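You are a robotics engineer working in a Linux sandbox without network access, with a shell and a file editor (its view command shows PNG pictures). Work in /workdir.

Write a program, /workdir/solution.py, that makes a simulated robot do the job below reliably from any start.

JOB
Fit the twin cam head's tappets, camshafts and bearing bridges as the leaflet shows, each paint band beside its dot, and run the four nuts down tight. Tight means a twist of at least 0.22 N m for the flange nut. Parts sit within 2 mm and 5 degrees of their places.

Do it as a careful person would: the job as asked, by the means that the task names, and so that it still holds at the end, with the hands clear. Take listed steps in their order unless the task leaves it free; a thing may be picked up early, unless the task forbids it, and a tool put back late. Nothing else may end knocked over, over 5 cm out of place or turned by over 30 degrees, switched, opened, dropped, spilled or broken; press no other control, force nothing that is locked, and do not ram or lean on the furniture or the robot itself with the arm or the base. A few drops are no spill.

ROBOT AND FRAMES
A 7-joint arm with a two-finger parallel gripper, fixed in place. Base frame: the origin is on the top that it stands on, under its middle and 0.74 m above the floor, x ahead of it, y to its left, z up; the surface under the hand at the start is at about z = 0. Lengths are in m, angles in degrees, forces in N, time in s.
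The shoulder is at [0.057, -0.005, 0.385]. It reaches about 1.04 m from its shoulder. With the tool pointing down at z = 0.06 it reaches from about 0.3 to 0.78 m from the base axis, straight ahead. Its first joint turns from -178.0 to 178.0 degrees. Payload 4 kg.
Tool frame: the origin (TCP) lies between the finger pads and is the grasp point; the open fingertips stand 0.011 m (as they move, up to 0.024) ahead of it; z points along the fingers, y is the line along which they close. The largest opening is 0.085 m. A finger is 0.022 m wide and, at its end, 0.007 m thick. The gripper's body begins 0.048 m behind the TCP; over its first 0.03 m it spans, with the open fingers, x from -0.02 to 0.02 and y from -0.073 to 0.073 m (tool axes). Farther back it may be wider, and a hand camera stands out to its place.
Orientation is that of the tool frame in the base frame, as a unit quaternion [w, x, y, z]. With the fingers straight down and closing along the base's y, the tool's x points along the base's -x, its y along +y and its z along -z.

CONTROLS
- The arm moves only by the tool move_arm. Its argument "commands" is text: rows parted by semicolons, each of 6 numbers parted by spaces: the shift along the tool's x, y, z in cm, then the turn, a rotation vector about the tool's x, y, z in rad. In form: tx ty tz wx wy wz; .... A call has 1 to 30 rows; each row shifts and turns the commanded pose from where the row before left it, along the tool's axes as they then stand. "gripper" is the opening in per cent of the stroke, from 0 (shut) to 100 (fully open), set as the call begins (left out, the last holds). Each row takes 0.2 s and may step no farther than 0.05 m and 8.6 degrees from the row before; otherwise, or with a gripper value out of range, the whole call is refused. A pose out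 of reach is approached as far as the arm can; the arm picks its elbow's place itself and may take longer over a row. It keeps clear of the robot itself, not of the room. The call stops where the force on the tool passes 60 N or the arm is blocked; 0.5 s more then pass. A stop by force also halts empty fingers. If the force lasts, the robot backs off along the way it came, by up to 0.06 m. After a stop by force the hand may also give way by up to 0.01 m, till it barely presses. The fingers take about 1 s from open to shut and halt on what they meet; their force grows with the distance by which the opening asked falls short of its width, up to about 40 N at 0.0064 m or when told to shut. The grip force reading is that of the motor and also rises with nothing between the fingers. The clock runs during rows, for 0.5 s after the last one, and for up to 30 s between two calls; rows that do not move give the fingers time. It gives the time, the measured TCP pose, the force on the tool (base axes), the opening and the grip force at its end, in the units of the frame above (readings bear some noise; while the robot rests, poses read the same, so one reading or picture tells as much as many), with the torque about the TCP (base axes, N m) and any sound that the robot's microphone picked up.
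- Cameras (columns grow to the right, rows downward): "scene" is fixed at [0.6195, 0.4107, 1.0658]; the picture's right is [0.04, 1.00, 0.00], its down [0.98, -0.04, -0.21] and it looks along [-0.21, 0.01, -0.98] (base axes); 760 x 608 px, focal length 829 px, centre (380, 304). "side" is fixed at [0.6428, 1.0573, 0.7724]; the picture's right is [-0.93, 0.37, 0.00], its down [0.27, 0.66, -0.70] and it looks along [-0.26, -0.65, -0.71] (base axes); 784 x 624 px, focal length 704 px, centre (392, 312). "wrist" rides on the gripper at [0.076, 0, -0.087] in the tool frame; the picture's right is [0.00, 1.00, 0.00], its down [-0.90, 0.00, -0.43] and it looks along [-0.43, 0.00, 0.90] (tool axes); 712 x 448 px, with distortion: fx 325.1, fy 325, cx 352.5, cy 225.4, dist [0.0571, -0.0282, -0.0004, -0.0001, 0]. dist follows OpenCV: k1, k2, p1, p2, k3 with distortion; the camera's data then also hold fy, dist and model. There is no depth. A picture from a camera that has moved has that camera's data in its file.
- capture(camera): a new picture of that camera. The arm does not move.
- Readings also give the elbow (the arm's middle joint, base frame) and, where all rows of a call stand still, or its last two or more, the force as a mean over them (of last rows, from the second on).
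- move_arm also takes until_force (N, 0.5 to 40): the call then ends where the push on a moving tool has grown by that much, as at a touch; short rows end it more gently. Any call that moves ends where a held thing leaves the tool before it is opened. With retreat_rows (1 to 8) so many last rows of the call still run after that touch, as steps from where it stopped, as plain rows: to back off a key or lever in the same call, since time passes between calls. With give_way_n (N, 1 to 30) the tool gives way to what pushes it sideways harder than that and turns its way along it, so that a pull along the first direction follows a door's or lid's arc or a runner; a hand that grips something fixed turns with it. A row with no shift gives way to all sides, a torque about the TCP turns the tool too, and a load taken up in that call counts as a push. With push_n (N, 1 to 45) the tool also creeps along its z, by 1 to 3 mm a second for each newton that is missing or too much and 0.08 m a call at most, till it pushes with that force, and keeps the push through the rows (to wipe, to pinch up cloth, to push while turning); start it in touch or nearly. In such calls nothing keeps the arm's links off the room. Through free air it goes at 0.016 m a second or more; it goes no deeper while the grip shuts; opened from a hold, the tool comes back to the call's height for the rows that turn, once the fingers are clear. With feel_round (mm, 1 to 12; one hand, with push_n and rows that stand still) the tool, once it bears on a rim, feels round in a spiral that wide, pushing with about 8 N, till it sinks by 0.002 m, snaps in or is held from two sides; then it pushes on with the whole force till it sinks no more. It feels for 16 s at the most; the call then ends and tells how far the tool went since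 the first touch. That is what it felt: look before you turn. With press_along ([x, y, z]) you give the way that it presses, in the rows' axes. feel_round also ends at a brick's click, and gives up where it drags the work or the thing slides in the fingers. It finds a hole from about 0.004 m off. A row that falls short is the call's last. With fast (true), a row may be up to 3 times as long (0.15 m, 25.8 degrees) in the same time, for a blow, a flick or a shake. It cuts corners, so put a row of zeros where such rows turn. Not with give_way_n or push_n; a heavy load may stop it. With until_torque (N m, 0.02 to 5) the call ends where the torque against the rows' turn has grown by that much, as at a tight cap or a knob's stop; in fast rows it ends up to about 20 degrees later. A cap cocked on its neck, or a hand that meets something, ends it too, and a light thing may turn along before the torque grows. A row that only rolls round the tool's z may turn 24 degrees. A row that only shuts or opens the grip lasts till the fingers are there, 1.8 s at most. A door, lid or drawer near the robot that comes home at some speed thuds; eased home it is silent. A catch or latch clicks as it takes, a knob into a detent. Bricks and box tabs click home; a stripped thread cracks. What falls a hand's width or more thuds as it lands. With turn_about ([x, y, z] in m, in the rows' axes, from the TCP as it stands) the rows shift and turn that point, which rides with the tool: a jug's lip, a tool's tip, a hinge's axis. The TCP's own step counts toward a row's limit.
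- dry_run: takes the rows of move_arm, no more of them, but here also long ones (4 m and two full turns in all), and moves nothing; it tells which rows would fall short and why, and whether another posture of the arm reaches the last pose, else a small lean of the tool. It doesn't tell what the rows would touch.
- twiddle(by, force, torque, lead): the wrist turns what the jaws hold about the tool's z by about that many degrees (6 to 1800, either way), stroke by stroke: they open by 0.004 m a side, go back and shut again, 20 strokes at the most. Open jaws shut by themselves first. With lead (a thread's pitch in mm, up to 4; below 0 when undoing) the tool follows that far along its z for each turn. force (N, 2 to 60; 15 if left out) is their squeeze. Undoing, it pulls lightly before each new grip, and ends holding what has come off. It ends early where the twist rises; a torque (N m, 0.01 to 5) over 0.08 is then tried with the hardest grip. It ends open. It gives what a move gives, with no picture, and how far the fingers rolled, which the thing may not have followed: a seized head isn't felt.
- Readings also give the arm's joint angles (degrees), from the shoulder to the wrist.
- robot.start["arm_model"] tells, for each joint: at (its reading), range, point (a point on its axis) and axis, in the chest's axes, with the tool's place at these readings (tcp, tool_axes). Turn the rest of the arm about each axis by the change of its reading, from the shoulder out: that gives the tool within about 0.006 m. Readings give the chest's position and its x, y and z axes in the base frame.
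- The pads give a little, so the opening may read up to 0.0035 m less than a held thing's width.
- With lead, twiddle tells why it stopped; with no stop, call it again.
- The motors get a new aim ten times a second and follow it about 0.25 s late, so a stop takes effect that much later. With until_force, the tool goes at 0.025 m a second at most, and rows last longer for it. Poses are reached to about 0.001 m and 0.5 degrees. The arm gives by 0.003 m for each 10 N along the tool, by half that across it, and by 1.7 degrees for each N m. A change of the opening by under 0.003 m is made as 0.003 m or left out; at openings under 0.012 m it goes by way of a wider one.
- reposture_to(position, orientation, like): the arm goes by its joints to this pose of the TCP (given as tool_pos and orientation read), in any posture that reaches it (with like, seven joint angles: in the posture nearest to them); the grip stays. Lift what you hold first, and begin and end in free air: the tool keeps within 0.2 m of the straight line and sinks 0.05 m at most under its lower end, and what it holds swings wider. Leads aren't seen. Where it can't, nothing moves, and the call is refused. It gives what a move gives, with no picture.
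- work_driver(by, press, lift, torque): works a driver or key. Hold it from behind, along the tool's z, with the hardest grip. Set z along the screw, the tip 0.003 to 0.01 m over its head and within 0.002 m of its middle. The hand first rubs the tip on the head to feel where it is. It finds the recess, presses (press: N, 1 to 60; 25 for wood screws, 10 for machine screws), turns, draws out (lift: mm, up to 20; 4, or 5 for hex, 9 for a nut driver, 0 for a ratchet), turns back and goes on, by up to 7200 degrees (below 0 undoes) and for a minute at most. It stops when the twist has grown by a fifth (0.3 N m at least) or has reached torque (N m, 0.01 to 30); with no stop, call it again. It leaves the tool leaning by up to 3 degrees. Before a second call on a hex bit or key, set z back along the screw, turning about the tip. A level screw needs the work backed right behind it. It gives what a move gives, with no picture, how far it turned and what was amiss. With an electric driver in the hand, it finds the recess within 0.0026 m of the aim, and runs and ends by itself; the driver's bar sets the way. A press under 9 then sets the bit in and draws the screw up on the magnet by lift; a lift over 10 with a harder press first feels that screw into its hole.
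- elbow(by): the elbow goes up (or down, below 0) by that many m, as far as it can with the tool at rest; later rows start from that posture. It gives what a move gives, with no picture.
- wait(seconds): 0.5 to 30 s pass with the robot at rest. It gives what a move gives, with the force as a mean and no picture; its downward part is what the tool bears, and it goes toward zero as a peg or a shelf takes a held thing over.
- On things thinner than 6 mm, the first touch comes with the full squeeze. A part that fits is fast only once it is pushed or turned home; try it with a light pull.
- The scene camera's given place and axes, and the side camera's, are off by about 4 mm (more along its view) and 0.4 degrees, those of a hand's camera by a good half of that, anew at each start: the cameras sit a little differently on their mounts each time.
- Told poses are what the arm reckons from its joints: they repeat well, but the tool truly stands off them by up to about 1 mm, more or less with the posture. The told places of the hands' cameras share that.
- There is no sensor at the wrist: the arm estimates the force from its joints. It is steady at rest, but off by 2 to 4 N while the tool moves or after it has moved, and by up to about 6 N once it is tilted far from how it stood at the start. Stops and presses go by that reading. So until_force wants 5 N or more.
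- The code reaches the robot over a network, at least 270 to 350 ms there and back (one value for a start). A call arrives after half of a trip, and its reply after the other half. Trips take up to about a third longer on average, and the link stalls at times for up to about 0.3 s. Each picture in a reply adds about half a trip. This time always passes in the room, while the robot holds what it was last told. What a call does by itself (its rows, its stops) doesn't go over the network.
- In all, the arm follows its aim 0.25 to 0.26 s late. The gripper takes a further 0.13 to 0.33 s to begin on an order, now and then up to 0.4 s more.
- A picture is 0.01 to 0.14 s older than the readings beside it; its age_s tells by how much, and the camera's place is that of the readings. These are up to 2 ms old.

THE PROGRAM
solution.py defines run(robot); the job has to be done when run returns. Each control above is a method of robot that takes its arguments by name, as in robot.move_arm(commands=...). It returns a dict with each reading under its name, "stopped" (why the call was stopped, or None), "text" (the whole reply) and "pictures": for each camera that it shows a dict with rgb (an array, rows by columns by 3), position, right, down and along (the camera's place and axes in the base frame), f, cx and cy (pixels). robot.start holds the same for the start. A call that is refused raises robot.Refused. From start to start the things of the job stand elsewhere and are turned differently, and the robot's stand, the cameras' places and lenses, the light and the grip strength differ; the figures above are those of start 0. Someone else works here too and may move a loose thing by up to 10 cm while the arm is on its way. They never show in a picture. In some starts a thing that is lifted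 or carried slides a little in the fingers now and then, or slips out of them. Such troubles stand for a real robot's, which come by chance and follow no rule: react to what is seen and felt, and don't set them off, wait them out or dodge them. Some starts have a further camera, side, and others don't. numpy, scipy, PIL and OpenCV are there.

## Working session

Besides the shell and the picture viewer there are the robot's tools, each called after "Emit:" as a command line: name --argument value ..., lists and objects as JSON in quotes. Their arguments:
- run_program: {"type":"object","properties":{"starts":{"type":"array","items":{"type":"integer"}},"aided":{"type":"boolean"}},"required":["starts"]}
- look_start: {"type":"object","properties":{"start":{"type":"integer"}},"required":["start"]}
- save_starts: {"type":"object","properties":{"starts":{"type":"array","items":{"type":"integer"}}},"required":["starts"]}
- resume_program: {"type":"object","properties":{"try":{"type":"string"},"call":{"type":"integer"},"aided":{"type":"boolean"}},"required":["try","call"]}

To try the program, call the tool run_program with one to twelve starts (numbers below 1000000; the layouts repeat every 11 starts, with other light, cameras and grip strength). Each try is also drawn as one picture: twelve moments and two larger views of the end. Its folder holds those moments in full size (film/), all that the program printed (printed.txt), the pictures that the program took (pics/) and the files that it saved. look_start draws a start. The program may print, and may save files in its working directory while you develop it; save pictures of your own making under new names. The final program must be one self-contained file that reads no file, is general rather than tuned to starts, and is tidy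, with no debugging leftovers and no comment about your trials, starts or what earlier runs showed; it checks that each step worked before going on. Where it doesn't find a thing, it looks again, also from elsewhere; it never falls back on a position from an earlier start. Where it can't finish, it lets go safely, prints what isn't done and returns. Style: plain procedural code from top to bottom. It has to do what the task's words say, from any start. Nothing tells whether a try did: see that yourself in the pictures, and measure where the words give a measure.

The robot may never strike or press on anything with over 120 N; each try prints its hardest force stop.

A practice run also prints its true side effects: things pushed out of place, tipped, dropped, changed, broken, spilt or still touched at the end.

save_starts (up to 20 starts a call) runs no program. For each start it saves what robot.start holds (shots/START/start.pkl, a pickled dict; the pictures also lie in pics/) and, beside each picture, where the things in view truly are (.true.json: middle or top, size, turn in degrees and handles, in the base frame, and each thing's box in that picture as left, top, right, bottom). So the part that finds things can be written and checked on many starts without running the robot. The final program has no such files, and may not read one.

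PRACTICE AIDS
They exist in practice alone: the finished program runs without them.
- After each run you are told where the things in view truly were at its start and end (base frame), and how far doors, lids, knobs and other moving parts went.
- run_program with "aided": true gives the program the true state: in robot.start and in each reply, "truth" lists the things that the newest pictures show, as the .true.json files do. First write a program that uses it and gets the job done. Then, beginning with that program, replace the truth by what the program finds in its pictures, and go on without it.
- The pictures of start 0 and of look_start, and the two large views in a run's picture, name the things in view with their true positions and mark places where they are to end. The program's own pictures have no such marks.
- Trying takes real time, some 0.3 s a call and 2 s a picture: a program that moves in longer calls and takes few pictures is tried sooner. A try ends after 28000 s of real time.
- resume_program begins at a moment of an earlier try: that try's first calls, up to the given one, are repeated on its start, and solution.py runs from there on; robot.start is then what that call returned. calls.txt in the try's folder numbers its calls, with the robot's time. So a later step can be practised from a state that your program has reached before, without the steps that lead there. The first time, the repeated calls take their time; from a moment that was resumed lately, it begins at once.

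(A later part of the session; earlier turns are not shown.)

```bash
cd /workdir && cat src/p2.py
```

```text
# ---------------------------------------------------------------- seeing

def told_pose(picture):
    u, _, v = np.linalg.svd(np.array([picture['right'], picture['down'], picture['along']], float).T)
    return vec(*picture['position']), u @ v


def camera_of(picture, on_hand):
    cam = SimpleNamespace(
        image=picture['rgb'].astype(np.float32), told=told_pose(picture),
        focus=vec(picture['f'], picture.get('fy', picture['f'])), centre=vec(picture['cx'], picture['cy']),
        dist=picture.get('dist', np.zeros(5)), on_hand=on_hand, tool=arm.pose)
    if on_hand:
        cam.image *= world.balance
        cam.image = masked(cam, finger_boxes(arm.pose, arm.gap), 0.0015)
    return cam


def snapshot(name='wrist'):
    """A new picture. The hand camera's told place is also the steadiest reading of the tool's pose."""
    picture = arm.robot.capture(camera=name)['pictures'][name]
    if name == 'wrist':
        pose = compose(told_pose(picture), inverse(arm.camera))
        arm.bias += 0.15 * (arm.pose[0] - pose[0])
        arm.pose = pose
        refine_aim()
    return camera_of(picture, name == 'wrist')


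def eye_of(cam):
    return compose(cam.told, world.mount) if cam.on_hand else cam.told


def project(cam, points):
    position, axes = eye_of(cam)
    local = (points - position) @ axes
    x, y = np.moveaxis(local[..., :2] / np.maximum(local[..., 2:], 0.005), -1, 0)
    k1, k2, p1, p2, k3 = cam.dist
    r = np.minimum(x * x + y * y, 2.0)
    gain = 1 + r * (k1 + r * (k2 + r * k3))
    bent = np.stack([x * gain + 2 * p1 * x * y + p2 * (r + 2 * x * x),
                     y * gain + 2 * p2 * x * y + p1 * (r + 2 * y * y)], -1)
    return np.clip(bent * cam.focus + cam.centre, -5000, 5000)


def masked(cam, boxes, margin=0.001):
    """The camera's image with NaN wherever it shows one of the boxes."""
    mask = np.zeros(cam.image.shape[:2], np.uint8)
    for pose, half in boxes:
        outline = project(cam, corners_of([(pose, half + margin)]))
        cv2.fillConvexPoly(mask, cv2.convexHull(outline.round().astype(np.int32)), 1)
    return np.where(mask[..., None] > 0, np.float32('nan'), cam.image)


def without(cam, boxes):
    return SimpleNamespace(**{**vars(cam), 'image': masked(cam, boxes)})


def sampled(image, pixels):
    grid = pixels.astype(np.float32).reshape(-1, pixels.shape[-2], 2)
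    values = cv2.remap(image, grid, None, cv2.INTER_LINEAR, borderMode=cv2.BORDER_CONSTANT, borderValue=(np.nan,) * 3)
    return values.reshape(*pixels.shape[:-1], -1)


def colours(cam, points):
    return sampled(cam.image, project(cam, points))


def tinge(rgb, name):
    """How far the colours lean towards the named one, whatever their brightness."""
    r, g, b = np.moveaxis(rgb, -1, 0)
    lead = {'blue': np.minimum(b - r, 2.5 * (b - g)), 'red': r - np.maximum(g, b), 'green': g - np.maximum(r, 0.85 * b),
            'yellow': np.minimum(r, 1.15 * g) - b, 'brass': 3 * np.clip(g - (r + b) / 2, 0, np.maximum(r - b, 0)),
            'grey': rgb.min(-1) - rgb.max(-1), 'black': 60 + 0 * r}[name]
    return lead / (r + g + b + 30)


def mean_colour(cam, points):
    values = colours(cam, points)
    values = values[np.isfinite(values[:, 0])]
    return np.median(values, 0) if len(values) > len(points) / 3 else np.full(3, np.nan)


def around(centre, radius, count=16):
    angles = np.arange(count) * 2 * np.pi / count
    return centre + radius * np.c_[np.cos(angles), np.sin(angles), 0 * angles]


# An outline is an array of rows: a point, its normal, its tangent, and the colour step that is
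# expected along the normal (zeros where any step will do).
ANY, LIGHTER, BRASS = vec(0, 0, 0), vec(0.58, 0.58, 0.58), vec(0.85, 0.2, -0.5)
LESS = {'blue': vec(0.75, 0.1, -0.65), 'red': vec(-0.7, 0.55, 0.45)}


def contour(points, normals, tangents, step=ANY):
    return np.stack(np.broadcast_arrays(points, normals, tangents, step), 1)


def circle(centre, radius, count, step=ANY):
    normals = around(0 * UP, 1.0, count)
    return contour(centre + radius * normals, normals, np.cross(UP, normals), step)


def segment(a, b, count, step=ANY):
    tangent = unit(b - a)
    return contour(np.linspace(a, b, count), np.cross(tangent, UP), tangent, step)


def band_colour(kind):
    return 'blue' if kind.startswith('inlet') else 'red'


def is_fitted(x, y):
    return any(norm(place[0][:2] - (x, y)) < 0.002 for _, place in world.fitted)


def head_outline(eye):
    """The head's holes, dots, stud ends and flanks as they show from eye, in the head's frame."""
    pieces = [circle(vec(x, 0, FACE), 0.009, 24, LIGHTER) for x in (-0.0545, 0.0545)]
    for side, colour, bore in ((1, 'blue', 0.01425), (-1, 'red', 0.0122)):
        y = side * CAM_LINE
        pieces.append(circle(vec(-0.012, side * 0.052, FACE), 0.0054, 24, LESS[colour]))
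        pieces += [circle(vec(x, side * 0.052, FACE), 0.0044, 20, LIGHTER) for x in (-0.084, 0.084)]
        pieces += [circle(vec(x, y, TAPPET_TOP), bore - 0.0004, 24) if is_fitted(x, y)
                   else circle(vec(x, y, FACE), bore, 24, LIGHTER) for x in BORES]
        pieces += [circle(vec(x, side * STUD_LINE, STUD_TOP), 0.0039, 16) for x in (-PEDESTAL, PEDESTAL)]
        if side * eye[1] < 0.035:
            pieces.append(segment(vec(-0.09, side * 0.0625, FACE), vec(0.09, side * 0.0625, FACE), 24))
    return np.vstack(pieces)


def camshaft_outline(kind, eye):
    """The shaft's flanks and the band's ends as they show from eye, in the shaft's frame."""
    along, paint = vec(1, 0, 0), LESS[band_colour(kind)]
    facing = unit(eye * [0, 1, 1])
    flank = np.cross(facing, along)
    bulge = 0.01 ** 2 / norm(eye[1:])
    pieces = []
    for side in (-1, 1):
        for a, b, radius in ((0, 0.012, 0.0101), (0.015, 0.026, 0.01), (0.044, 0.065, 0.01), (0.096, 0.11, 0.011)):
            xs = np.arange(a + 0.001, b, 0.002 if radius == 0.01 else 0.001)
            axis = np.outer(np.r_[-xs, xs], along)
            pieces.append(contour(axis + side * radius * flank + bulge * facing, side * flank, along))
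        angles = np.linspace(-0.9, 0.9, 14)[:, None]
        radial = np.cos(angles) * facing + np.sin(angles) * flank
        pieces.append(contour(side * 0.013 * along + 0.01 * radial, side * along, np.cross(along, radial), paint))
    return np.vstack(pieces)


def hidden(eye, points, boxes):
    """Which of the points have one of the boxes between them and the eye."""
    rays = eye - points
    blocked = np.zeros(len(points), bool)
    for (centre, axes), half in boxes:
        start, way = (points + 0.002 * unit(rays) - centre) @ axes, rays @ axes + 1e-12
        one, other = (-half - start) / way, (half - start) / way
        blocked |= np.maximum(np.minimum(one, other).max(1), 0) < np.minimum(np.maximum(one, other).min(1), 1)
    return blocked


def stands_out(view, points, face):
    """Where a face with this normal shows. Bright steel that mirrors the table looks like the table."""
    rays = unit(view.eye - points)
    facing = np.sum(face * rays, 1)
    return (facing > view.dull) | (facing > 0) & ((2 * facing[:, None] * face - rays) @ view.up > 0)


def creases(view, points, tangents, *faces):
    """The points of an edge at which one of the faces that meet there stands out."""
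    across = np.cross(tangents, unit(view.eye - points))
    shown = np.any([stands_out(view, points, face) for face in faces], 0) if faces else True
    return contour(points, unit(across), tangents)[shown & (norm(across) > 0.3)]


def straight(view, a, b, *faces):
    return creases(view, np.linspace(a, b, 4 + int(norm(b - a) / 0.002))[1:-1], unit(b - a), *faces)


def rim(view, centre, radius, face, outer=1):
    """The edge of a round end, or with outer = 0 that of a hole in it."""
    radial = around(0 * UP, 1.0, 8 + int(2200 * radius))
    return creases(view, centre + radius * radial, np.cross(UP, radial), face, outer * radial)


def drum(view, radius, top, bottom):
    radial = around(0 * UP, 1.0, 120)
    shown = stands_out(view, radius * radial + (top + bottom) / 2 * UP, radial)
    return [rim(view, top * UP, radius, UP), rim(view, bottom * UP, radius, -UP)] + [
        straight(view, flank + top * UP, flank + bottom * UP) for flank in radius * radial[shown != np.roll(shown, 1)]]


def bridge_edges(view):
    pieces = []
    for along in (EYE[0], -EYE[0]):
        for face, z in ((UP, 0 * UP), (-UP, -0.018 * UP)):
            pieces.append(rim(view, STUD_LINE * along + z, 0.0042, face, 0))
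            for x in (0.056,) if face[2] > 0 else (0.056, 0.039, 0.017):
                ends = [x * along + z + side * 0.008 * EYE[1] for side in (-1, 1)]
                pieces.append(straight(view, *ends, face, along * (x > 0.05)))
        for side in (EYE[1], -EYE[1]):
            bends = [x * along + 0.008 * side + z * UP for x, z in
                     ((0, 0), (0.056, 0), (0.056, -0.018), (0.039, -0.018), (0.017, -0.018), (0, -0.018))]
            pieces += [straight(view, *bends[k:k + 2], side, face) for k, face in ((0, UP), (1, along), (2, -UP), (4, -UP))]
            radial = around(0 * UP, 1.0, 32)[1:16][:, [0, 2, 1]]
            arch = CAM_LINE * along + 0.008 * side - 0.018 * UP + 0.011 * radial
            pieces.append(creases(view, arch, np.cross(side, radial), side, -radial))
    return pieces


def nut_edges(view):
    corners, flats = around(0 * UP, 0.0075, 6), around(0 * UP, 1.0, 12)[1::2]
    hexagon = [rim(view, 0 * UP, 0.0042, UP, 0)]
    for k in range(6):
        a, b, foot = corners[k - 1], corners[k], -0.0066 * UP
        hexagon += [straight(view, a, b, UP, flats[k - 1]), straight(view, a + foot, b + foot, flats[k - 1]),
                    straight(view, b, b + foot, flats[k - 1], flats[k])]
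    flange = [rim(view, -0.0068 * UP, 0.0087, UP), rim(view, -NUT_HEIGHT * UP, 0.0087, -UP),
              rim(view, -NUT_HEIGHT * UP, 0.0042, -UP, 0)]
    pieces = []
    for rows, z, radius in ((np.vstack(hexagon), -0.0074, 0.009), (np.vstack(flange), -0.001, 0.0071)):
        share = (z - rows[:, 0, 2]) / (view.eye[2] - rows[:, 0, 2])
        crossing = rows[:, 0] + share[:, None] * (view.eye - rows[:, 0])
        pieces.append(rows[(share < 0) | (norm(crossing[:, :2]) > radius)])
    return pieces


def lobe_edges(view):
    flank = np.cross(unit(view.eye * [0, 1, 1]), EYE[0])
    ridges = [x * EYE[0] + way * max(0.015, 0.008 + 0.014 * np.sign(x) * way[1]) for x in BORES for way in (flank, -flank)]
    return [straight(view, ridge - 0.006 * EYE[0], ridge + 0.006 * EYE[0]) for ridge in ridges]


def whole_outline(kind, eye, up):
    """A part's edges as they show from eye, however it lies; eye and up are given in its own frame."""
    shape = PARTS[kind].shape
    view = SimpleNamespace(eye=eye, up=up, dull={'exhaust tappet': 0.25, 'nut': NDULL}.get(kind, 1.0))
    if shape == 'tappet':
        return np.vstack(drum(view, PARTS[kind].width / 2 - 0.0001, 0, -0.024))
    if shape == 'bridge':
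        return np.vstack(bridge_edges(view))
    if shape == 'camshaft':
        return np.vstack([camshaft_outline(kind, eye)] + lobe_edges(view))
    return np.vstack(nut_edges(view))


def outline_of(kind, pose, cam, whole=False):
    """The edges that the camera should see on a thing at this pose, in the base frame.

    Of an upright part these are only the plainest, unless the whole outline is asked for.
    """
    shape = 'head' if kind == 'head' else PARTS[kind].shape
    eye = compose(inverse(pose), eye_of(cam))[0]
    if whole:
        rows = whole_outline(kind, eye, pose[1][2])
    elif shape == 'head':
        rows = head_outline(eye)
        boxes = deck_boxes((0 * UP, EYE)) + held_boxes(compose(inverse(pose), cam.tool))
        rows = rows[~hidden(eye, rows[:, 0], boxes)]
    elif shape == 'tappet':
        rows = circle(0 * UP, PARTS[kind].width / 2 - 0.0002, 48)
    elif shape == 'nut':
        corners, flange = around(0 * UP, 0.0075, 6), circle(-0.007 * UP, 0.0087, 36, -BRASS)
        rows = np.vstack([circle(0 * UP, 0.0042, 24, BRASS), flange[(flange[:, 1] @ unit(eye) > -0.1) & (pose[0][2] < 0.03)]] + [
            segment(0.85 * a + 0.15 * b, 0.15 * a + 0.85 * b, 6) for a, b in zip(corners, np.roll(corners, -1, 0))])
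    elif shape == 'bridge':
        rows = np.vstack([piece for side in (-1, 1) for piece in (
            circle(vec(side * STUD_LINE, 0, 0), 0.0042, 24),
            segment(side * vec(-0.05, -0.008, 0), side * vec(0.05, -0.008, 0), 30))])
    else:
        rows = camshaft_outline(kind, eye)
    rows[:, :3] = rows[:, :3] @ pose[1].T
    rows[:, 0] += pose[0]
    return rows


def find_edges(cam, rows, span):
    """Search along each normal for its edge.

    Returns the points whose search lay in view, how far off their edges are (in pixels, NaN where
    there is none), and by how many pixels a shift of the point along each axis would move the edge.
    """
    points, normals, tangents, steps = np.moveaxis(rows, 1, 0)
    rays = points - eye_of(cam)[0]
    across = unit(np.cross(tangents, rays))
    slope = np.sum(across * normals, 1)
    lever = across * (np.sign(slope) * cam.focus[0] / norm(rays))[:, None]
    offsets = np.linspace(-span, span, 21)
    pixels = np.abs(slope) * cam.focus[0] / norm(rays)
    values = colours(cam, points[:, None] + normals[:, None] * offsets[:, None])
    seen = np.isfinite(values).all((1, 2)) & (np.abs(slope) > 0.3)
    if not seen.any():
        return points[seen], np.zeros(0), lever[seen]
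    values, steps, pixels = values[seen], steps[seen], pixels[seen]
    spacing = pixels * span / 10
    change = gaussian_filter1d(values, max(0.7 / np.median(spacing), 0.7), axis=1, order=1, mode='nearest')
    strength = np.where(norm(steps)[:, None] > 0, np.sum(change * steps[:, None], 2), norm(change))
    best = np.argmax(strength * (1 - 0.4 * (offsets / span) ** 2), 1)
    index = np.clip(best, 1, 19)
    before, peak, after = (strength[np.arange(len(index)), index + k] for k in (-1, 0, 1))
    place = index - 10 + np.clip(0.5 * (before - after) / np.minimum(before - 2 * peak + after, -1e-6), -2, 2)
    found = (best > 1) & (best < 19) & (peak / spacing > 4)
    return points[seen], np.where(found, place * spacing, np.nan), lever[seen]


def robust_solve(matrix, misses, limit, prior, offset):
    """Least squares with Tukey's weights; prior and offset hold the unknowns near their first guess."""
    matrix, misses = matrix[np.isfinite(misses)], misses[np.isfinite(misses)]
    step = np.zeros(len(prior))
    for width in limit * vec(3, 2, 1.4, 1, 1):
        weights = np.maximum(1 - ((misses - matrix @ step) / width) ** 2, 0) ** 2
        normal = matrix.T @ (matrix * weights[:, None]) + np.diag(prior ** -2.0)
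        step = np.linalg.solve(normal, matrix.T @ (weights * misses) - offset / prior ** 2)
    return step, np.linalg.inv(normal)


def freedom(x=0.0, y=0.0, z=0.0, roll=0.0, pitch=0.0, yaw=0.0):
    return np.maximum(vec(x, y, z, roll, pitch, yaw), 1e-7)


FLAT = freedom(x=0.01, y=0.01, yaw=0.1)


def fit(kind, pose, cams, free=FLAT, spans=(0.004, 0.002, 0.0012), frame=None, whole=False):
< truncated lines 326-331 >
        matrix = np.c_[levers @ frame, np.cross(points - pose[0], levers) @ frame]
        step, spread = robust_solve(matrix, misses, max(600 * span, 1.2), free, total)
        pose = pose[0] + frame @ step[:3], turned(frame @ step[3:]) @ pose[1]
        total += step
    agree = np.abs(np.nan_to_num(misses, nan=9) - matrix @ step) < 1.0
    return SimpleNamespace(kind=kind, pose=pose, shift=total, spread=np.sqrt(np.diag(spread)), count=agree.sum(),
                           share=agree.sum() / max(len(agree), 1), match=edge_match(kind, pose, cams[-1]))


def calibrate(head, cams):
    """Refine the hand camera's mounting and the head's pose together, from views turned differently."""
    prior = np.r_[0.01, 0.01, 0.1, 0.003, 0.003, 0.007, [0.4 * DEG] * 3]
    total = np.zeros(9)
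    for span in (0.007, 0.005, 0.003, 0.002, 0.0015, 0.0012):
        rows, misses = [], []
        for cam in cams:
            points, miss, levers = find_edges(cam, outline_of('head', head, cam), span)
            eye, axes = eye_of(cam)
            rows.append(np.c_[levers[:, :2], np.cross(points - head[0], levers)[:, 2],
                              -levers @ axes, -np.cross(points - eye, levers) @ axes])
            misses.append(miss)
        step, _ = robust_solve(np.vstack(rows), np.concatenate(misses), max(900 * span, 1.2), prior, total)
        head = head[0] + vec(*step[:2], 0), head[1] @ spin(step[2])
        world.mount = compose(world.mount, (step[3:6], turned(step[6:])))
        total += step
    return head


def plan_view(cam, centre, half, cell):
    """The picture as it would look from straight above the level of centre, and each cell's place."""
    steps = np.arange(-half, half, cell)
    places = centre + np.stack(np.meshgrid(steps, steps, [0.0]), -1)[:, :, 0]
    return colours(cam, places), places


def peaks(score, least, apart, most):
    """Indices of the highest local maxima of a score map."""
    score = np.nan_to_num(score).astype(np.float32)
    size = 2 * int(apart) + 1
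    rows, columns = np.nonzero((score >= cv2.dilate(score, np.ones((size, size), np.uint8))) & (score > least))
    order = np.argsort(-score[rows, columns])[:most]
    return list(zip(rows[order], columns[order]))


def paint_spots(flat, places, colour, radius, least, most=10):
    """The middles of patches of this colour and size that stand out from what is around them."""
    cell = places[0, 1, 0] - places[0, 0, 0]
    amount = np.nan_to_num(tinge(flat, colour)).astype(np.float32)
    score = cv2.GaussianBlur(amount, None, 0.55 * radius / cell) - cv2.GaussianBlur(amount, None, 1.6 * radius / cell)
    return [places[index] for index in peaks(score, least, radius / cell, most)]


def edge_field(image):
    """Each pixel's direction of change as a complex number of twice its angle, of size 1 at a clear edge."""
    smooth = cv2.GaussianBlur(image, None, 0.8)
    slope = (cv2.Sobel(smooth, -1, 1, 0) + 1j * cv2.Sobel(smooth, -1, 0, 1)) / 8
    return ((slope ** 2).sum(2) / ((np.abs(slope) ** 2).sum(2) + 3.0 ** 2)).astype(np.complex64)


def round_spots(flat, places, radius, least, most):
    """The middles of circles of this radius, from the directions of the edges around them."""
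    cell = places[0, 1, 0] - places[0, 0, 0]
    field = np.nan_to_num(edge_field(flat))
    steps = np.arange(-int(radius / cell) - 3, int(radius / cell) + 4)
    grid = steps + 1j * steps[:, None]
    ring = np.exp(-0.5 * ((np.abs(grid) - radius / cell) / 0.7) ** 2)
    kernel = ring * np.exp(2j * np.angle(grid)) / ring.sum()
    score = sum(cv2.filter2D(side(field).astype(np.float32), -1, side(kernel)) for side in (np.real, np.imag))
    return [places[index] for index in peaks(score, least, radius / cell / 2, most)]


def edge_match(kind, pose, cam, width=0.0009):
    """How well the picture's colour steps line up with the outline at this pose, from 0 to 1."""
    points, normals, tangents, _ = np.moveaxis(outline_of(kind, pose, cam), 1, 0)
    a, b, c, d = colours(cam, points + width * np.stack([normals, -normals, tangents, -tangents]))
    across, along = norm(a - b), norm(c - d)
    scores = np.maximum(across - along, 0) / (across + 15)
    return np.nansum(scores) / max(np.isfinite(scores).sum(), 24)


def head_in(cam, centre, half):
    """The head's pose from its two dots and its holes, or None."""
    flat, places = plan_view(cam, vec(*centre[:2], FACE), half, 0.001 if half < 0.35 else 0.002)
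    best = None
    reds = paint_spots(flat, places, 'red', 0.0055, 0.03, 30)
    for blue in paint_spots(flat, places, 'blue', 0.0055, 0.03, 40):
        for red in reds:
            if abs(norm(blue - red) - 0.104) < 0.008:
                axes = spin(heading(blue - red) - np.pi / 2)
                pose = (blue + red) / 2 - axes @ vec(-0.012, 0, FACE), axes
                found = fit('head', pose, [cam], freedom(x=0.01, y=0.01, z=0.008, yaw=0.1), (0.005, 0.004, 0.003, 0.002))
                if found.count > 50 and found.match > 0.4 and (best is None or found.count > best.count):
                    best = found
    return best and at_height(best.pose, 0)


def tray_in(cam, colour):
    """The middle of the tray of this colour, from a picture of the whole table, or None."""
    flat, places = plan_view(cam, vec(0.3, 0.15, 0.006), 0.8, 0.004)
    mask = (tinge(flat, colour) > (0.14 if colour == 'blue' else 0.07)) & (norm(places - SHOULDER * [1, 1, 0]) < 0.98)
    mask = cv2.morphologyEx(mask.astype(np.uint8), cv2.MORPH_CLOSE, np.ones((9, 9), np.uint8))
    best, middle = 0.012, None
    for patch in cv2.findContours(mask, cv2.RETR_EXTERNAL, cv2.CHAIN_APPROX_SIMPLE)[0]:
        (column, row), sides, _ = cv2.minAreaRect(patch)
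        area = cv2.contourArea(patch) * 0.004 ** 2
        if area > best and max(sides) * 0.004 < 0.33 and min(sides) * 0.004 > 0.09:
            best, middle = area, places[0, 0] + 0.004 * vec(column, row, 0)
    return middle


def guesses_in(cam, kind, centre, half):
    """Rough poses at which the picture may show a part of this kind."""
    part = PARTS[kind]
    cell = np.clip(0.8 * norm(eye_of(cam)[0] - centre) / cam.focus[0], 0.0005, 0.001)
    proud = 0.008 * UP * (part.shape == 'camshaft')
    flat, places = plan_view(cam, centre + proud, half, cell)
    if part.shape == 'tappet':
        return [(p, EYE) for p in round_spots(flat, places, part.width / 2, 0.35, 14)]
    if part.shape == 'bridge':
        holes = round_spots(flat, places, 0.0043, 0.35, 24)
        return [((a + b) / 2, spin(heading(a - b))) for k, a in enumerate(holes) for b in holes[:k]
                if abs(norm(a - b) - 2 * STUD_LINE) < 0.005]
    if part.shape == 'nut':
        spots = [p for p in round_spots(flat, places, 0.0043, 0.25, 24)
                 if tinge(mean_colour(cam, around(p, 0.0055)), 'yellow') > 0.03]
        yaws = np.arange(0, 60, 6) * DEG
    else:
        spots = [p - proud for p in paint_spots(flat, places, band_colour(kind), 0.012, 0.08, 4)]
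        yaws = np.arange(0, 180, 2) * DEG
    return [max(((p, spin(yaw)) for yaw in yaws), key=lambda pose: edge_match(kind, pose, cam)) for p in spots]


def looks_like(kind, pose, cam):
    """Whether the colours at this pose are those of the part."""
    shape = PARTS[kind].shape
    if shape == 'nut':
        return tinge(mean_colour(cam, around(pose[0], 0.0056)), 'yellow') > 0.02
    if shape == 'camshaft':
        band, bare = (mean_colour(cam, pose[0] + 0.009 * UP + np.outer(xs, pose[1][:, 0]))
                      for xs in (np.linspace(-0.01, 0.01, 9), vec(-24, -21, -18, 18, 21, 24) / 1000))
        return tinge(band, band_colour(kind)) > 0.12 > tinge(bare, band_colour(kind))
    top = mean_colour(cam, around(pose[0], 0.005 if shape == 'bridge' else 0.008))
    grey = tinge(top, 'blue') < (0.17 if kind == 'exhaust tappet' else 0.08) and tinge(top, 'green') < 0.08 and tinge(top, 'yellow') < 0.1
    return grey and (kind == 'exhaust tappet' or top.mean() > 70)


def convincing(thing, cam):
    least = 0.33 if PARTS[thing.kind].shape == 'camshaft' else 0.52
    return thing.count > 24 and thing.share > 0.65 and thing.match > least and looks_like(thing.kind, thing.pose, cam)


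def sprocket_first(pose, cam):
    """The camshaft's pose with x towards its black sprocket, or None if its ends do not tell."""
    disc = vec(0.124, 0, 0) + around(0 * UP, 0.018, 24)[:, [2, 0, 1]]
    poses = [spun(pose, yaw) for yaw in (0, np.pi)]
    paint = mean_colour(cam, around(pose[0] + 0.009 * UP, 0.004)).max()
    shades = [mean_colour(cam, p + disc[disc[:, 2] > 0] @ axes.T).max() / paint for p, axes in poses]
    one, other = np.nan_to_num(shades, nan=0.27)
    return poses[int(other < one)] if min(one, other) < min(0.75 * max(one, other), 0.271) else None


def parts_in(cam, kind, centre, half):
    """The parts of this kind that lie within half of centre, at its height."""
    found = [fit(kind, pose, [cam], spans=(0.005, 0.003, 0.002, 0.0015))
             for pose in guesses_in(cam, kind, centre, half)]
    kept = []
    for thing in sorted(found, key=lambda thing: -thing.match):
        if convincing(thing, cam) and all(norm(thing.pose[0] - other.pose[0]) > 0.014 for other in kept):
            if PARTS[kind].shape == 'camshaft':
                thing.pose = sprocket_first(thing.pose, cam)
            if thing.pose:
                kept.append(thing)
    return kept


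def driver_in(cam, centre, half):
    """Boxes around the red handle of the nut driver, which stands tall among the parts."""
    flat, places = plan_view(cam, vec(*centre[:2], 0.1), half, 0.002)
    mask = (tinge(flat, 'red') > 0.2).astype(np.uint8)
    boxes = []
    for patch in cv2.findContours(mask, cv2.RETR_EXTERNAL, cv2.CHAIN_APPROX_SIMPLE)[0]:
        (column, row), sides, angle = cv2.minAreaRect(patch)
        if 0.045 < max(sides) * 0.002 < 0.12 and min(sides) * 0.002 > 0.008:
            pose = places[0, 0] + 0.002 * vec(column, row, 0), spin((angle + 90 * (sides[1] > sides[0])) * DEG)
            boxes += [box(pose, (-0.05, 0.05), (-0.011, 0.011), (-0.015, 0.01)),
                      box(pose, (-0.013, 0.013), (-0.013, 0.013), (-0.1, -0.065))]
    return boxes


def grid_of(halves, steps):
    ranges = [np.arange(-int(half / step), int(half / step) + 1) * step for half, step in zip(halves, steps)]
    return np.stack(np.meshgrid(*ranges), -1).reshape(-1, 3)


NDULL, CW = 0.5, 0.4
HUES = {'inlet tappet': ('grey', -0.11), 'exhaust tappet': ('black', 0.36), 'inlet camshaft': ('blue', 0.14),
        'exhaust camshaft': ('red', 0.14), 'bridge': ('grey', -0.11), 'nut': ('brass', 0.06)}


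def likeness(kind, rgb):
    """From -1 to 1, how much the colours are those of the part."""
    name, least = HUES[kind]
    return np.tanh((tinge(rgb, name) - least) / 0.04)


def core_of(kind):
    """Points inside a part, which have its colour from wherever they are seen."""
    shape = PARTS[kind].shape
    if shape == 'tappet':
        return np.vstack([around(z * UP, 0.007, 6) for z in (-0.002, -0.012, -0.022)])
    if shape == 'nut':
        return np.vstack([around(-0.001 * UP, 0.0058, 12), around(-0.007 * UP, 0.007, 12)])
    if shape == 'bridge':
        return np.linspace(-0.052, 0.052, 19)[:, None] * EYE[0] - 0.005 * UP
    return grid_of((0.01, 0.006, 0.006), (0.01, 0.006, 0.006))


def ranked(kind, poses, cams, shifts, whole=False):
    """Each pose moved by that of the shifts at which it suits the pictures' edges and colours best, best first."""
    maps = [(edge_field(cam.image)[..., None].view(np.float32), likeness(kind, cam.image)) for cam in cams]
    results = []
    for pose in poses:
        moves = shifts(pose) if callable(shifts) else shifts
        total, count = np.zeros((2, 2, len(moves)))
        for cam, (field, like) in zip(cams, maps):
            rows = outline_of(kind, pose, cam, whole)
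            if not len(rows):
                continue
            offsets = (project(cam, pose[0] + moves) - project(cam, pose[0]))[:, None].astype(np.float32)
            pixels = project(cam, rows[:, 0])
            way = (project(cam, rows[:, 0] + 0.0005 * rows[:, 2]) - pixels) @ [1, 1j]
            edges = sampled(field, pixels.astype(np.float32) + offsets).view(np.complex64)[..., 0]
            edges = -(edges * (way.conj() / way).astype(np.complex64)).real
            hues = sampled(like, project(cam, pose[0] + core_of(kind) @ pose[1].T) + offsets)[..., 0]
            for k, values in enumerate((edges, hues)):
                total[k] += np.nan_to_num(values).mean(1)
                count[k] += np.isfinite(values).mean(1)
        edges, hues = total / (count + 0.1 * len(cams))
        score = edges + CW * hues
        if whole:
            lowest = corners_of(part_boxes(kind, pose))[:, 2].min() + moves[:, 2]
            score = score + 40 * np.minimum(lowest + 0.002, 0)
        best = np.argmax(score)
        results.append(SimpleNamespace(score=score[best], edges=edges[best], hue=hues[best], pose=(pose[0] + moves[best], pose[1])))
    return sorted(results, key=lambda result: -result.score)


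def middle_of(kind):
    return corners_of(part_boxes(kind, (0 * UP, EYE))).mean(0) * UP


def attitudes(kind):
    """The ways in which a part of this kind may come to lie, as far as its outline tells them apart."""
    shape = PARTS[kind].shape
    if shape in ('tappet', 'nut'):
        tilts, turns = ((0, 25, 50, 75, 100, 125, 150, 180), (0, 20, 40)) if shape == 'nut' else ((0, 25, 45, 65, 90), (0,))
        return [spin(yaw) @ turned([0, tilt, 0]) @ spin(turn * DEG) for tilt in vec(*tilts) * DEG for turn in turns
                for yaw in np.linspace(0, 2 * np.pi, 1 + int(23 * np.sin(tilt)), endpoint=False)]
    return [spin(yaw) @ turned([0, pitch, 0]) @ turned([roll, 0, 0]) for yaw in np.arange(0, 180, 4) * DEG
            for pitch in vec(-28, -14, 0, 14, 28) * DEG for roll in np.arange(0, 360, 90 if shape == 'bridge' else 360) * DEG]


def lying_at(kind, spot, cams):
    """The likeliest pose of a part whose middle is near the spot, however it lies."""
    shape = PARTS[kind].shape
    poses = [(spot - axes @ middle_of(kind), axes) for axes in attitudes(kind)]
    shifts = grid_of((0.03 if shape == 'bridge' else 0.012, 0.012, 0.009), (0.002, 0.002, 0.003))
    rough = ranked(kind, poses, cams, lambda pose: shifts @ spin(heading(pose[1][:, 0])).T, True)
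    fine = ranked(kind, [guess.pose for guess in rough[:30]], cams, grid_of((0.0015, 0.0015, 0.002), (0.0005, 0.0005, 0.001)), True)
    poses = [guess.pose for guess in fine[:8]]
    return ranked(kind, poses + [settled(kind, pose, cams) for pose in poses], cams, np.zeros((1, 3)), True)[0]


def settled(kind, pose, cams):
    shape = PARTS[kind].shape
    free = freedom(0.005, 0.005, 0.005, 0.2 * (shape != 'camshaft'), 0.2, 0.2 * (shape != 'tappet'))
    spans = (0.002, 0.0015, 0.0012) if shape == 'nut' else (0.004, 0.003, 0.002, 0.002, 0.0015, 0.0012)
    return fit(kind, pose, cams, free, spans, whole=True).pose
```

```bash
cd /workdir && sed -n 318,338p src/p2.py; cat src/p3.py
```

```text
def freedom(x=0.0, y=0.0, z=0.0, roll=0.0, pitch=0.0, yaw=0.0):
    return np.maximum(vec(x, y, z, roll, pitch, yaw), 1e-7)


FLAT = freedom(x=0.01, y=0.01, yaw=0.1)


def fit(kind, pose, cams, free=FLAT, spans=(0.004, 0.002, 0.0012), frame=None, whole=False):
    """Pull a thing's outline onto the edges in the pictures, as far as free allows along frame's axes."""
    frame = pose[1] if frame is None else frame
    total = np.zeros(6)
    for span in spans:
        found = [find_edges(cam, outline_of(kind, pose, cam, whole), span) for cam in cams]
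        points, misses, levers = (np.concatenate(column) for column in zip(*found))
        matrix = np.c_[levers @ frame, np.cross(points - pose[0], levers) @ frame]
        step, spread = robust_solve(matrix, misses, max(600 * span, 1.2), free, total)
        pose = pose[0] + frame @ step[:3], turned(frame @ step[3:]) @ pose[1]
        total += step
    agree = np.abs(np.nan_to_num(misses, nan=9) - matrix @ step) < 1.0
    return SimpleNamespace(kind=kind, pose=pose, shift=total, spread=np.sqrt(np.diag(spread)), count=agree.sum(),
                           share=agree.sum() / max(len(agree), 1), match=edge_match(kind, pose, cams[-1]))


# ---------------------------------------------------------------- finding things

def viewpoint(target, distance, roll):
    """A pose in reach from which the hand camera has the target in the middle of its clear view."""
    for lean in np.arange(0, 60, 4) * DEG:
        axes = attitude(heading(target - SHOULDER) + roll, lean * vec(np.cos(roll), -np.sin(roll)))
        pose = aloft((target - axes @ (CAMERA + distance * SIGHT), axes))
        if in_reach(pose):
            break
    return drawn_in(pose)


def look_at(target, distance, roll=None):
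    if roll is None:
        roll = np.clip(wrist_roll(), -140 * DEG, 140 * DEG)
    travel(viewpoint(target, distance, roll))
    return snapshot()


def search_spots(near):
    """Places along the row of trays and head, nearest first. The leaflet's easel stands beside that row."""
    ends = [tray for tray in world.trays.values() if tray is not None]
    spots = [world.head[0] + share * (end - world.head[0]) for end in ends for share in (0.3, 1.0)]
    return sorted(spots, key=lambda spot: norm(spot - near))


def head_spots():
    """Where to look for the head, and from how far: high enough to clear the easel where it is a guess."""
    if world.head:
        yield world.head[0], 0.28
    seen = head_in(snapshot('scene'), vec(0.3, 0.2, 0), 0.65)
    if seen:
        yield seen[0], 0.28
    travel(at_height(arm.aim, 0.37))
    for angle in (40, 0, 80, -40):
        yield 0.45 * spin(angle * DEG)[:, 0], 0.42


def find_head():
    """Look for the head where it was, then where the fixed camera has it, then everywhere."""
    for spot, distance in head_spots():
        for roll in (None, 0.0):
            cam = look_at(vec(*spot[:2], FACE), distance, roll)
            seen = head_in(cam, spot, 0.8 * distance)
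            if seen:
                world.head = seen
                return True
    return False


def track_head(cam):
    """Update the head's pose from a picture. Tells whether it showed about where it was."""
    for free, spans in ((freedom(x=0.0004, y=0.0004, yaw=0.1 * DEG), (0.002, 0.0015, 0.0012)),
                        (FLAT, (0.005, 0.003, 0.002, 0.0012))):
        seen = fit('head', world.head, [cam], free, spans)
        if seen.count > 35 and seen.share > 0.6:
            world.head = seen.pose
            return True
    return False


def learn_camera():
    """Measure how the hand camera sits on its mount, and its colour cast, from three views of the head."""
    for _ in range(3):
        if not find_head():
            return False
        first = 1 if wrist_roll() > 0 else -1
        cams = [look_at(world.head[0] + FACE * UP, 0.21, first * roll * DEG) for roll in (120, 0, -120)]
        mount = world.mount
        world.head = calibrate(world.head, cams)
        checks = [fit('head', world.head, [cam]) for cam in cams]
        if all(check.share > 0.65 and norm(check.shift[:3]) < 0.001 for check in checks):
            metal = np.nanmean([mean_colour(cam, around(world.head[0] + FACE * UP, 0.012)) for cam in cams], 0)
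            world.balance = (metal.mean() / metal).astype(np.float32)
            return True
        world.mount = mount
    return False


def in_plain_view(cam, point):
    return np.isfinite(colours(cam, around(point, 0.018))).all()


def rolls_across(spot):
    """The wrist's two rolls that lay the picture's long side from the head to the spot, nearest first."""
    yaw = heading(spot - world.head[0]) - heading(spot - SHOULDER)
    rolls = [np.clip(wrap(yaw + side * np.pi / 2), -150 * DEG, 150 * DEG) for side in (-1, 1)]
    return sorted(rolls, key=lambda roll: abs(roll - wrist_roll()))


def survey(spot, kinds, side=0):
    """Look down on a spot and note the loose parts and the driver around it."""
    cam = without(look_at(vec(*spot[:2], 0.02), 0.33, rolls_across(spot)[side]), head_boxes())
    found = [thing for kind in kinds for thing in parts_in(cam, kind, vec(*spot[:2], PARTS[kind].rest), 0.2)]
    world.loose = found + [
        old for old in world.loose
        if not (old.kind in kinds and np.abs(old.pose[0] - spot)[:2].max() < 0.17 and in_plain_view(cam, old.pose[0]))
        and all(norm(old.pose[0] - new.pose[0]) > 0.014 for new in found)]
    world.driver = driver_in(cam, spot, 0.22) or world.driver


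def loose(kind):
    return [thing for thing in world.loose if thing.kind == kind]


def survey_tray(colour):
    spot = world.trays[colour]
    if spot is not None:
        survey(spot, [kind for kind, part in PARTS.items() if part.tray == colour])


def find_trays():
    cam = snapshot('scene')
    for colour in world.trays:
        spot = tray_in(cam, colour)
        if spot is not None:
            world.trays[colour] = spot


def find_part(kind, near):
    """Search for a loose part of this kind: where it was last, on its tray, then everywhere."""
    if near is not None:
        survey(near, PARTS, 1)
    if not loose(kind):
        find_trays()
        survey_tray(PARTS[kind].tray)
    for spot in search_spots(arm.pose[0] if near is None else near):
        for side in (0, 1):
            if not loose(kind):
                survey(spot, PARTS, side)
    return bool(loose(kind))


# ---------------------------------------------------------------- planning

def opening(kind):
    return PARTS[kind].width + PARTS[kind].play


def grips_of(kind):
    """Poses of the tool in a part's own frame, each with the price of its lean."""
    part = PARTS[kind]
    shaft = part.shape == 'camshaft'
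    for pitch in np.arange(-24, 25, 3) * DEG:
        for roll in np.arange(-36, 37, 3) * DEG if shaft else [0.0]:
            for side in (0, np.pi) if shaft else [0.0]:
                bite = part.bite - (0 if shaft else 0.004 * abs(np.tan(pitch)))
                axes = attitude(side, (pitch, 0))
                position = vec(0.008 * shaft, 0, -bite) - tip_length(part.width) * axes[:, 2]
                rolled = turned([roll, 0, 0])
                yield (rolled @ position, rolled @ axes), 14 * np.hypot(pitch, roll)


def turns_of(pose, count):
    return [spun(pose, k * 2 * np.pi / count) for k in range(count)]


def workable(tool):
    return in_reach(tool) and in_reach(aloft(tool)) and abs(roll_of(tool)) < 160 * DEG


def room_at(tool, gap, points):
    return min(clearance(raised(tool, up), gap, points) for up in (0, 0.012, 0.025))


def plan_for(thing, place):
    """The cheapest way to take the thing and set it at the place on the head, or None."""
    kind = thing.kind
    others = [part for other in world.loose if other is not thing for part in part_boxes(other.kind, other.pose)]
    clutter, deck = top_points(others + world.driver + head_boxes()), top_points(deck_boxes(world.head))
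    symmetry = {'tappet': 24, 'nut': 6, 'bridge': 2, 'camshaft': 1}[PARTS[kind].shape]
    places = turns_of(place, 24 if kind == 'nut' else symmetry)
    options, now = [], wrist_roll()
    for grip, price in grips_of(kind):
        takes = [(pose, compose(pose, grip)) for pose in turns_of(thing.pose, symmetry)]
        takes = [(pose, tool, roll_of(tool)) for pose, tool in takes if workable(tool)]
        puts = [(pose, compose(world.head, compose(pose, grip))) for pose in places] if takes else []
        for put, tool in puts:
            if workable(tool):
                view = max(put[0][:2] @ (tool[1][:, 0] @ world.head[1])[:2], 0.0)
                roll = roll_of(tool)
                options += [(price + 25 * view + 0.5 * (abs(first - now) + abs(roll - first)),
                             grip, take, take_tool, put, tool) for take, take_tool, first in takes]
    rooms, refused = {}, set()
    for least in (0.004, 0.002, 0.0005):
        for _, grip, take, take_tool, put, put_tool in sorted(options, key=lambda option: option[0]):
            ends = put_tool, take_tool
            for tool, gap, points in zip(ends, (PARTS[kind].width + RELEASE, opening(kind)), (deck, clutter)):
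                if id(tool) not in rooms:
                    rooms[id(tool)] = room_at(tool, gap, points)
            if any(rooms[id(tool)] < least or id(tool) in refused for tool in ends):
                continue
            refused.update(id(tool) for tool in ends if not feasible(aloft(tool), raised(tool, -0.005)))
            if not any(id(tool) in refused for tool in ends):
                return SimpleNamespace(grip=grip, take=take, put=put)
    return None


# ---------------------------------------------------------------- picking and placing

def holding():
    return arm.gap > PARTS[world.kind].width - 0.005


def pick(thing, plan):
    """Take the thing as planned. Tells whether it is in the hand."""
    kind, pose, cams = thing.kind, plan.take, []
    free = freedom(x=0.005, y=0.005, z=0.0005, yaw=0.05 * (PARTS[kind].shape != 'tappet'))
    if not travel(aloft(compose(pose, plan.grip))):
        return False
    for height in (0.036, 0.0):
        cams.append(snapshot())
        seen = fit(kind, pose, cams, free, (0.006, 0.003, 0.002, 0.0012))
        if not convincing(seen, cams[-1]) or norm(seen.shift[:3]) > 0.008:
            return False
        pose = at_height(seen.pose, pose[0][2]) if abs(seen.shift[2]) < 0.002 else seen.pose
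        if height and move(raised(compose(pose, plan.grip), height)):
            return False
    if lower_to(compose(pose, plan.grip)) > 0.003:
        return False
    set_jaws(0)
    if abs(arm.gap - PARTS[kind].width) > 0.0025:
        set_jaws(opening(kind))
        return False
    world.kind, world.held = kind, compose(inverse(arm.pose), pose)
    return True


def measure_held(cam, least=0.0):
    """Update where the part sits in the fingers, if that has changed by more than least."""
    free = freedom(x=0.002, y=0.0003, z=0.0005, pitch=0.005)
    seen = fit(world.kind, compose(cam.tool, world.held), [cam], free)
    if seen.count > 14 and seen.share > 0.7 and norm(seen.shift[:3]) > least:
        world.held = compose(inverse(cam.tool), seen.pose)


def tool_for(put):
    return compose(compose(world.head, put), inverse(world.held))


def insert(put):
    """Lower the held part to its place on the head. Tells whether it got there."""
    part = PARTS[world.kind]
    for _ in range(3):
        if not travel(aloft(tool_for(put))) or not holding():
            return False
        cam = snapshot()
        measure_held(cam)
        if not track_head(cam):
            if find_head():
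                continue
            return False
        move(raised(tool_for(put), part.entry + 0.012))
        cam = snapshot()
        if not holding():
            return False
        measure_held(cam, 0.0015)
        if not track_head(cam):
            continue
        goal = tool_for(put)
        move(raised(goal, part.entry + 0.005))
        if lower_to(goal, 8) < part.slack or lower_to(goal, 18) < part.slack or feel_in(goal) < part.slack:
            return True
    return False


def let_go():
    set_jaws(PARTS[world.kind].width + RELEASE)
    world.held = None
    move(raised(arm.aim, 0.035))


def height_over(kind, place):
    """How far a part stands above its place on the head, or None if it does not show there."""
    cam = snapshot()
    world.fitted.append((kind, place))
    track_head(cam)
    world.fitted.pop()
    free = freedom(x=0.0003, y=0.0003, z=0.005, yaw=1.0 * (kind == 'nut'))
    seen = fit(kind, compose(world.head, place), [cam], free, (0.006, 0.003, 0.002, 0.0012))
    return seen.shift[2] if seen.count > 15 and seen.share > 0.55 else None


def fit_part(kind, place):
    """Fetch a loose part of this kind and set it at its place on the head."""
    near = None
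    for _ in range(3):
        if not loose(kind) and not find_part(kind, near):
            return False
        if abs(arm.gap - opening(kind)) > 0.002:
            set_jaws(opening(kind))
        thing = min(loose(kind), key=lambda thing: norm(thing.pose[0] - world.head[0]))
        near, plan = thing.pose[0], plan_for(thing, place)
        world.loose = [other for other in world.loose if other is not thing]
        if plan and pick(thing, plan):
            if insert(plan.put):
                let_go()
                height_over(kind, plan.put)
                world.fitted.append((kind, plan.put))
                return True
            elif holding():
                tool = compose(plan.take, inverse(world.held))
                travel(aloft(tool))
                move(raised(tool, 0.036))
                lower_to(tool)
                let_go()
            world.held = None
        survey(near, PARTS)
    return False


# ---------------------------------------------------------------- the nuts

def find_nut(guess):
    """Where the nut stands on its stud and how its flats are turned, or None."""
    cam = snapshot()
    guess = max((spun(guess, yaw * DEG) for yaw in range(0, 60, 6)), key=lambda pose: edge_match('nut', pose, cam))
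    seen = fit('nut', guess, [cam], freedom(x=0.003, y=0.003, yaw=0.3), (0.003, 0.002, 0.0012, 0.001))
    return seen.pose if seen.count > 20 and seen.share > 0.6 else None


def grip_on(nut):
    """The tool's pose on two flats of the nut, with the wrist wound back for a stroke."""
    yaw = yaw_and_lean(arm.aim[1])[0] + ROLL - wrist_roll()
    yaw -= (yaw - heading(nut[1][:, 0])) % (60 * DEG)
    return nut[0] + UP * (tip_length(PARTS['nut'].width) - PARTS['nut'].bite), attitude(yaw)


def on_flats():
    return abs(arm.gap - 0.0129) < 0.0009


def stroke():
    """Turn the gripped nut as far as the wrist goes. Tells whether it resisted till its corners spread the jaws."""
    if roll_by(-ROLL - wrist_roll(), -0.001, until_torque=0.22):
        for _ in range(10):
            if on_flats() and wrist_roll() > -ROLL - 10 * DEG:
                roll_by(-4 * DEG, 0)
    return not on_flats() and arm.gap > PARTS['nut'].width


def run_down(place):
    """Turn the nut down its stud, stroke by stroke, and tighten it. Tells whether it is tight."""
    nut, deeper, tight = compose(world.head, place), 0.0, False
    for _ in range(18):
        roll_by(roll_of(grip_on(nut)) - wrist_roll(), 0.005)
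        nut = find_nut(nut)
        if nut is None:
            return False
        move(raised(grip_on(nut), -deeper))
        set_jaws(0)
        if on_flats():
            before = wrist_roll()
            tight = stroke()
            angle = wrist_roll() - before
            nut = spun(at_height(nut, max(nut[0][2] + PITCH * angle / (2 * np.pi), NUT_TOP)), angle)
        if not tight and not on_flats():
            deeper += 0.0008 if arm.gap < PARTS['nut'].width else -0.0008
        set_jaws(opening('nut'))
        if tight:
            break
    move(raised(arm.aim, 0.035))
    world.fitted[-1] = 'nut', at_height(place, nut[0][2])
    height_over('nut', at_height(compose(inverse(world.head), nut), NUT_TOP))
    return tight


# ---------------------------------------------------------------- the job

def steps():
    """The leaflet's steps: each part and its place on the head."""
    sides = ('inlet', CAM_LINE), ('exhaust', -CAM_LINE)
    for side, y in sides:
        for x in BORES:
            yield side + ' tappet', (vec(x, y, TAPPET_TOP), EYE)
    for side, y in sides:
        yield side + ' camshaft', (vec(0, y, SADDLE), EYE)
    for x in (-PEDESTAL, PEDESTAL):
        yield 'bridge', (vec(x, 0, BRIDGE_TOP), spin(90 * DEG))
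    for x in (-PEDESTAL, PEDESTAL):
        for y in (-STUD_LINE, STUD_LINE):
            yield 'nut', (vec(x, y, STUD_TOP - LEAD_IN + NUT_HEIGHT), EYE)


def do_job(todo):
    if not learn_camera():
        return
    find_trays()
    for colour in ('green', 'blue'):
        survey_tray(colour)
    while todo:
        kind, place = todo[0]
        if not fit_part(kind, place) or kind == 'nut' and not run_down(place):
            return
        todo.pop(0)


def run(robot):
    arm.robot, arm.bias = robot, np.zeros(3)
    take_reading(robot.start)
    camera = told_pose(robot.start['pictures']['wrist'])
    arm.camera = CAMERA, arm.pose[1].T @ camera[1]
    arm.bias = arm.pose[0] - compose(camera, inverse(arm.camera))[0]
    take_reading(robot.start)
    reset_aim()
    vars(world).update(head=None, fitted=[], loose=[], driver=[], trays={'blue': None, 'green': None},
                       kind=None, held=None, mount=(np.zeros(3), EYE), balance=np.ones(3, np.float32))
    todo = list(steps())
    do_job(todo)
    move(at_height(arm.aim, 0.25))
    for kind, place in todo:
        print('Not done: the %s at x = %.0f mm, y = %.0f mm on the head.' % (kind, *1000 * place[0][:2]))
```

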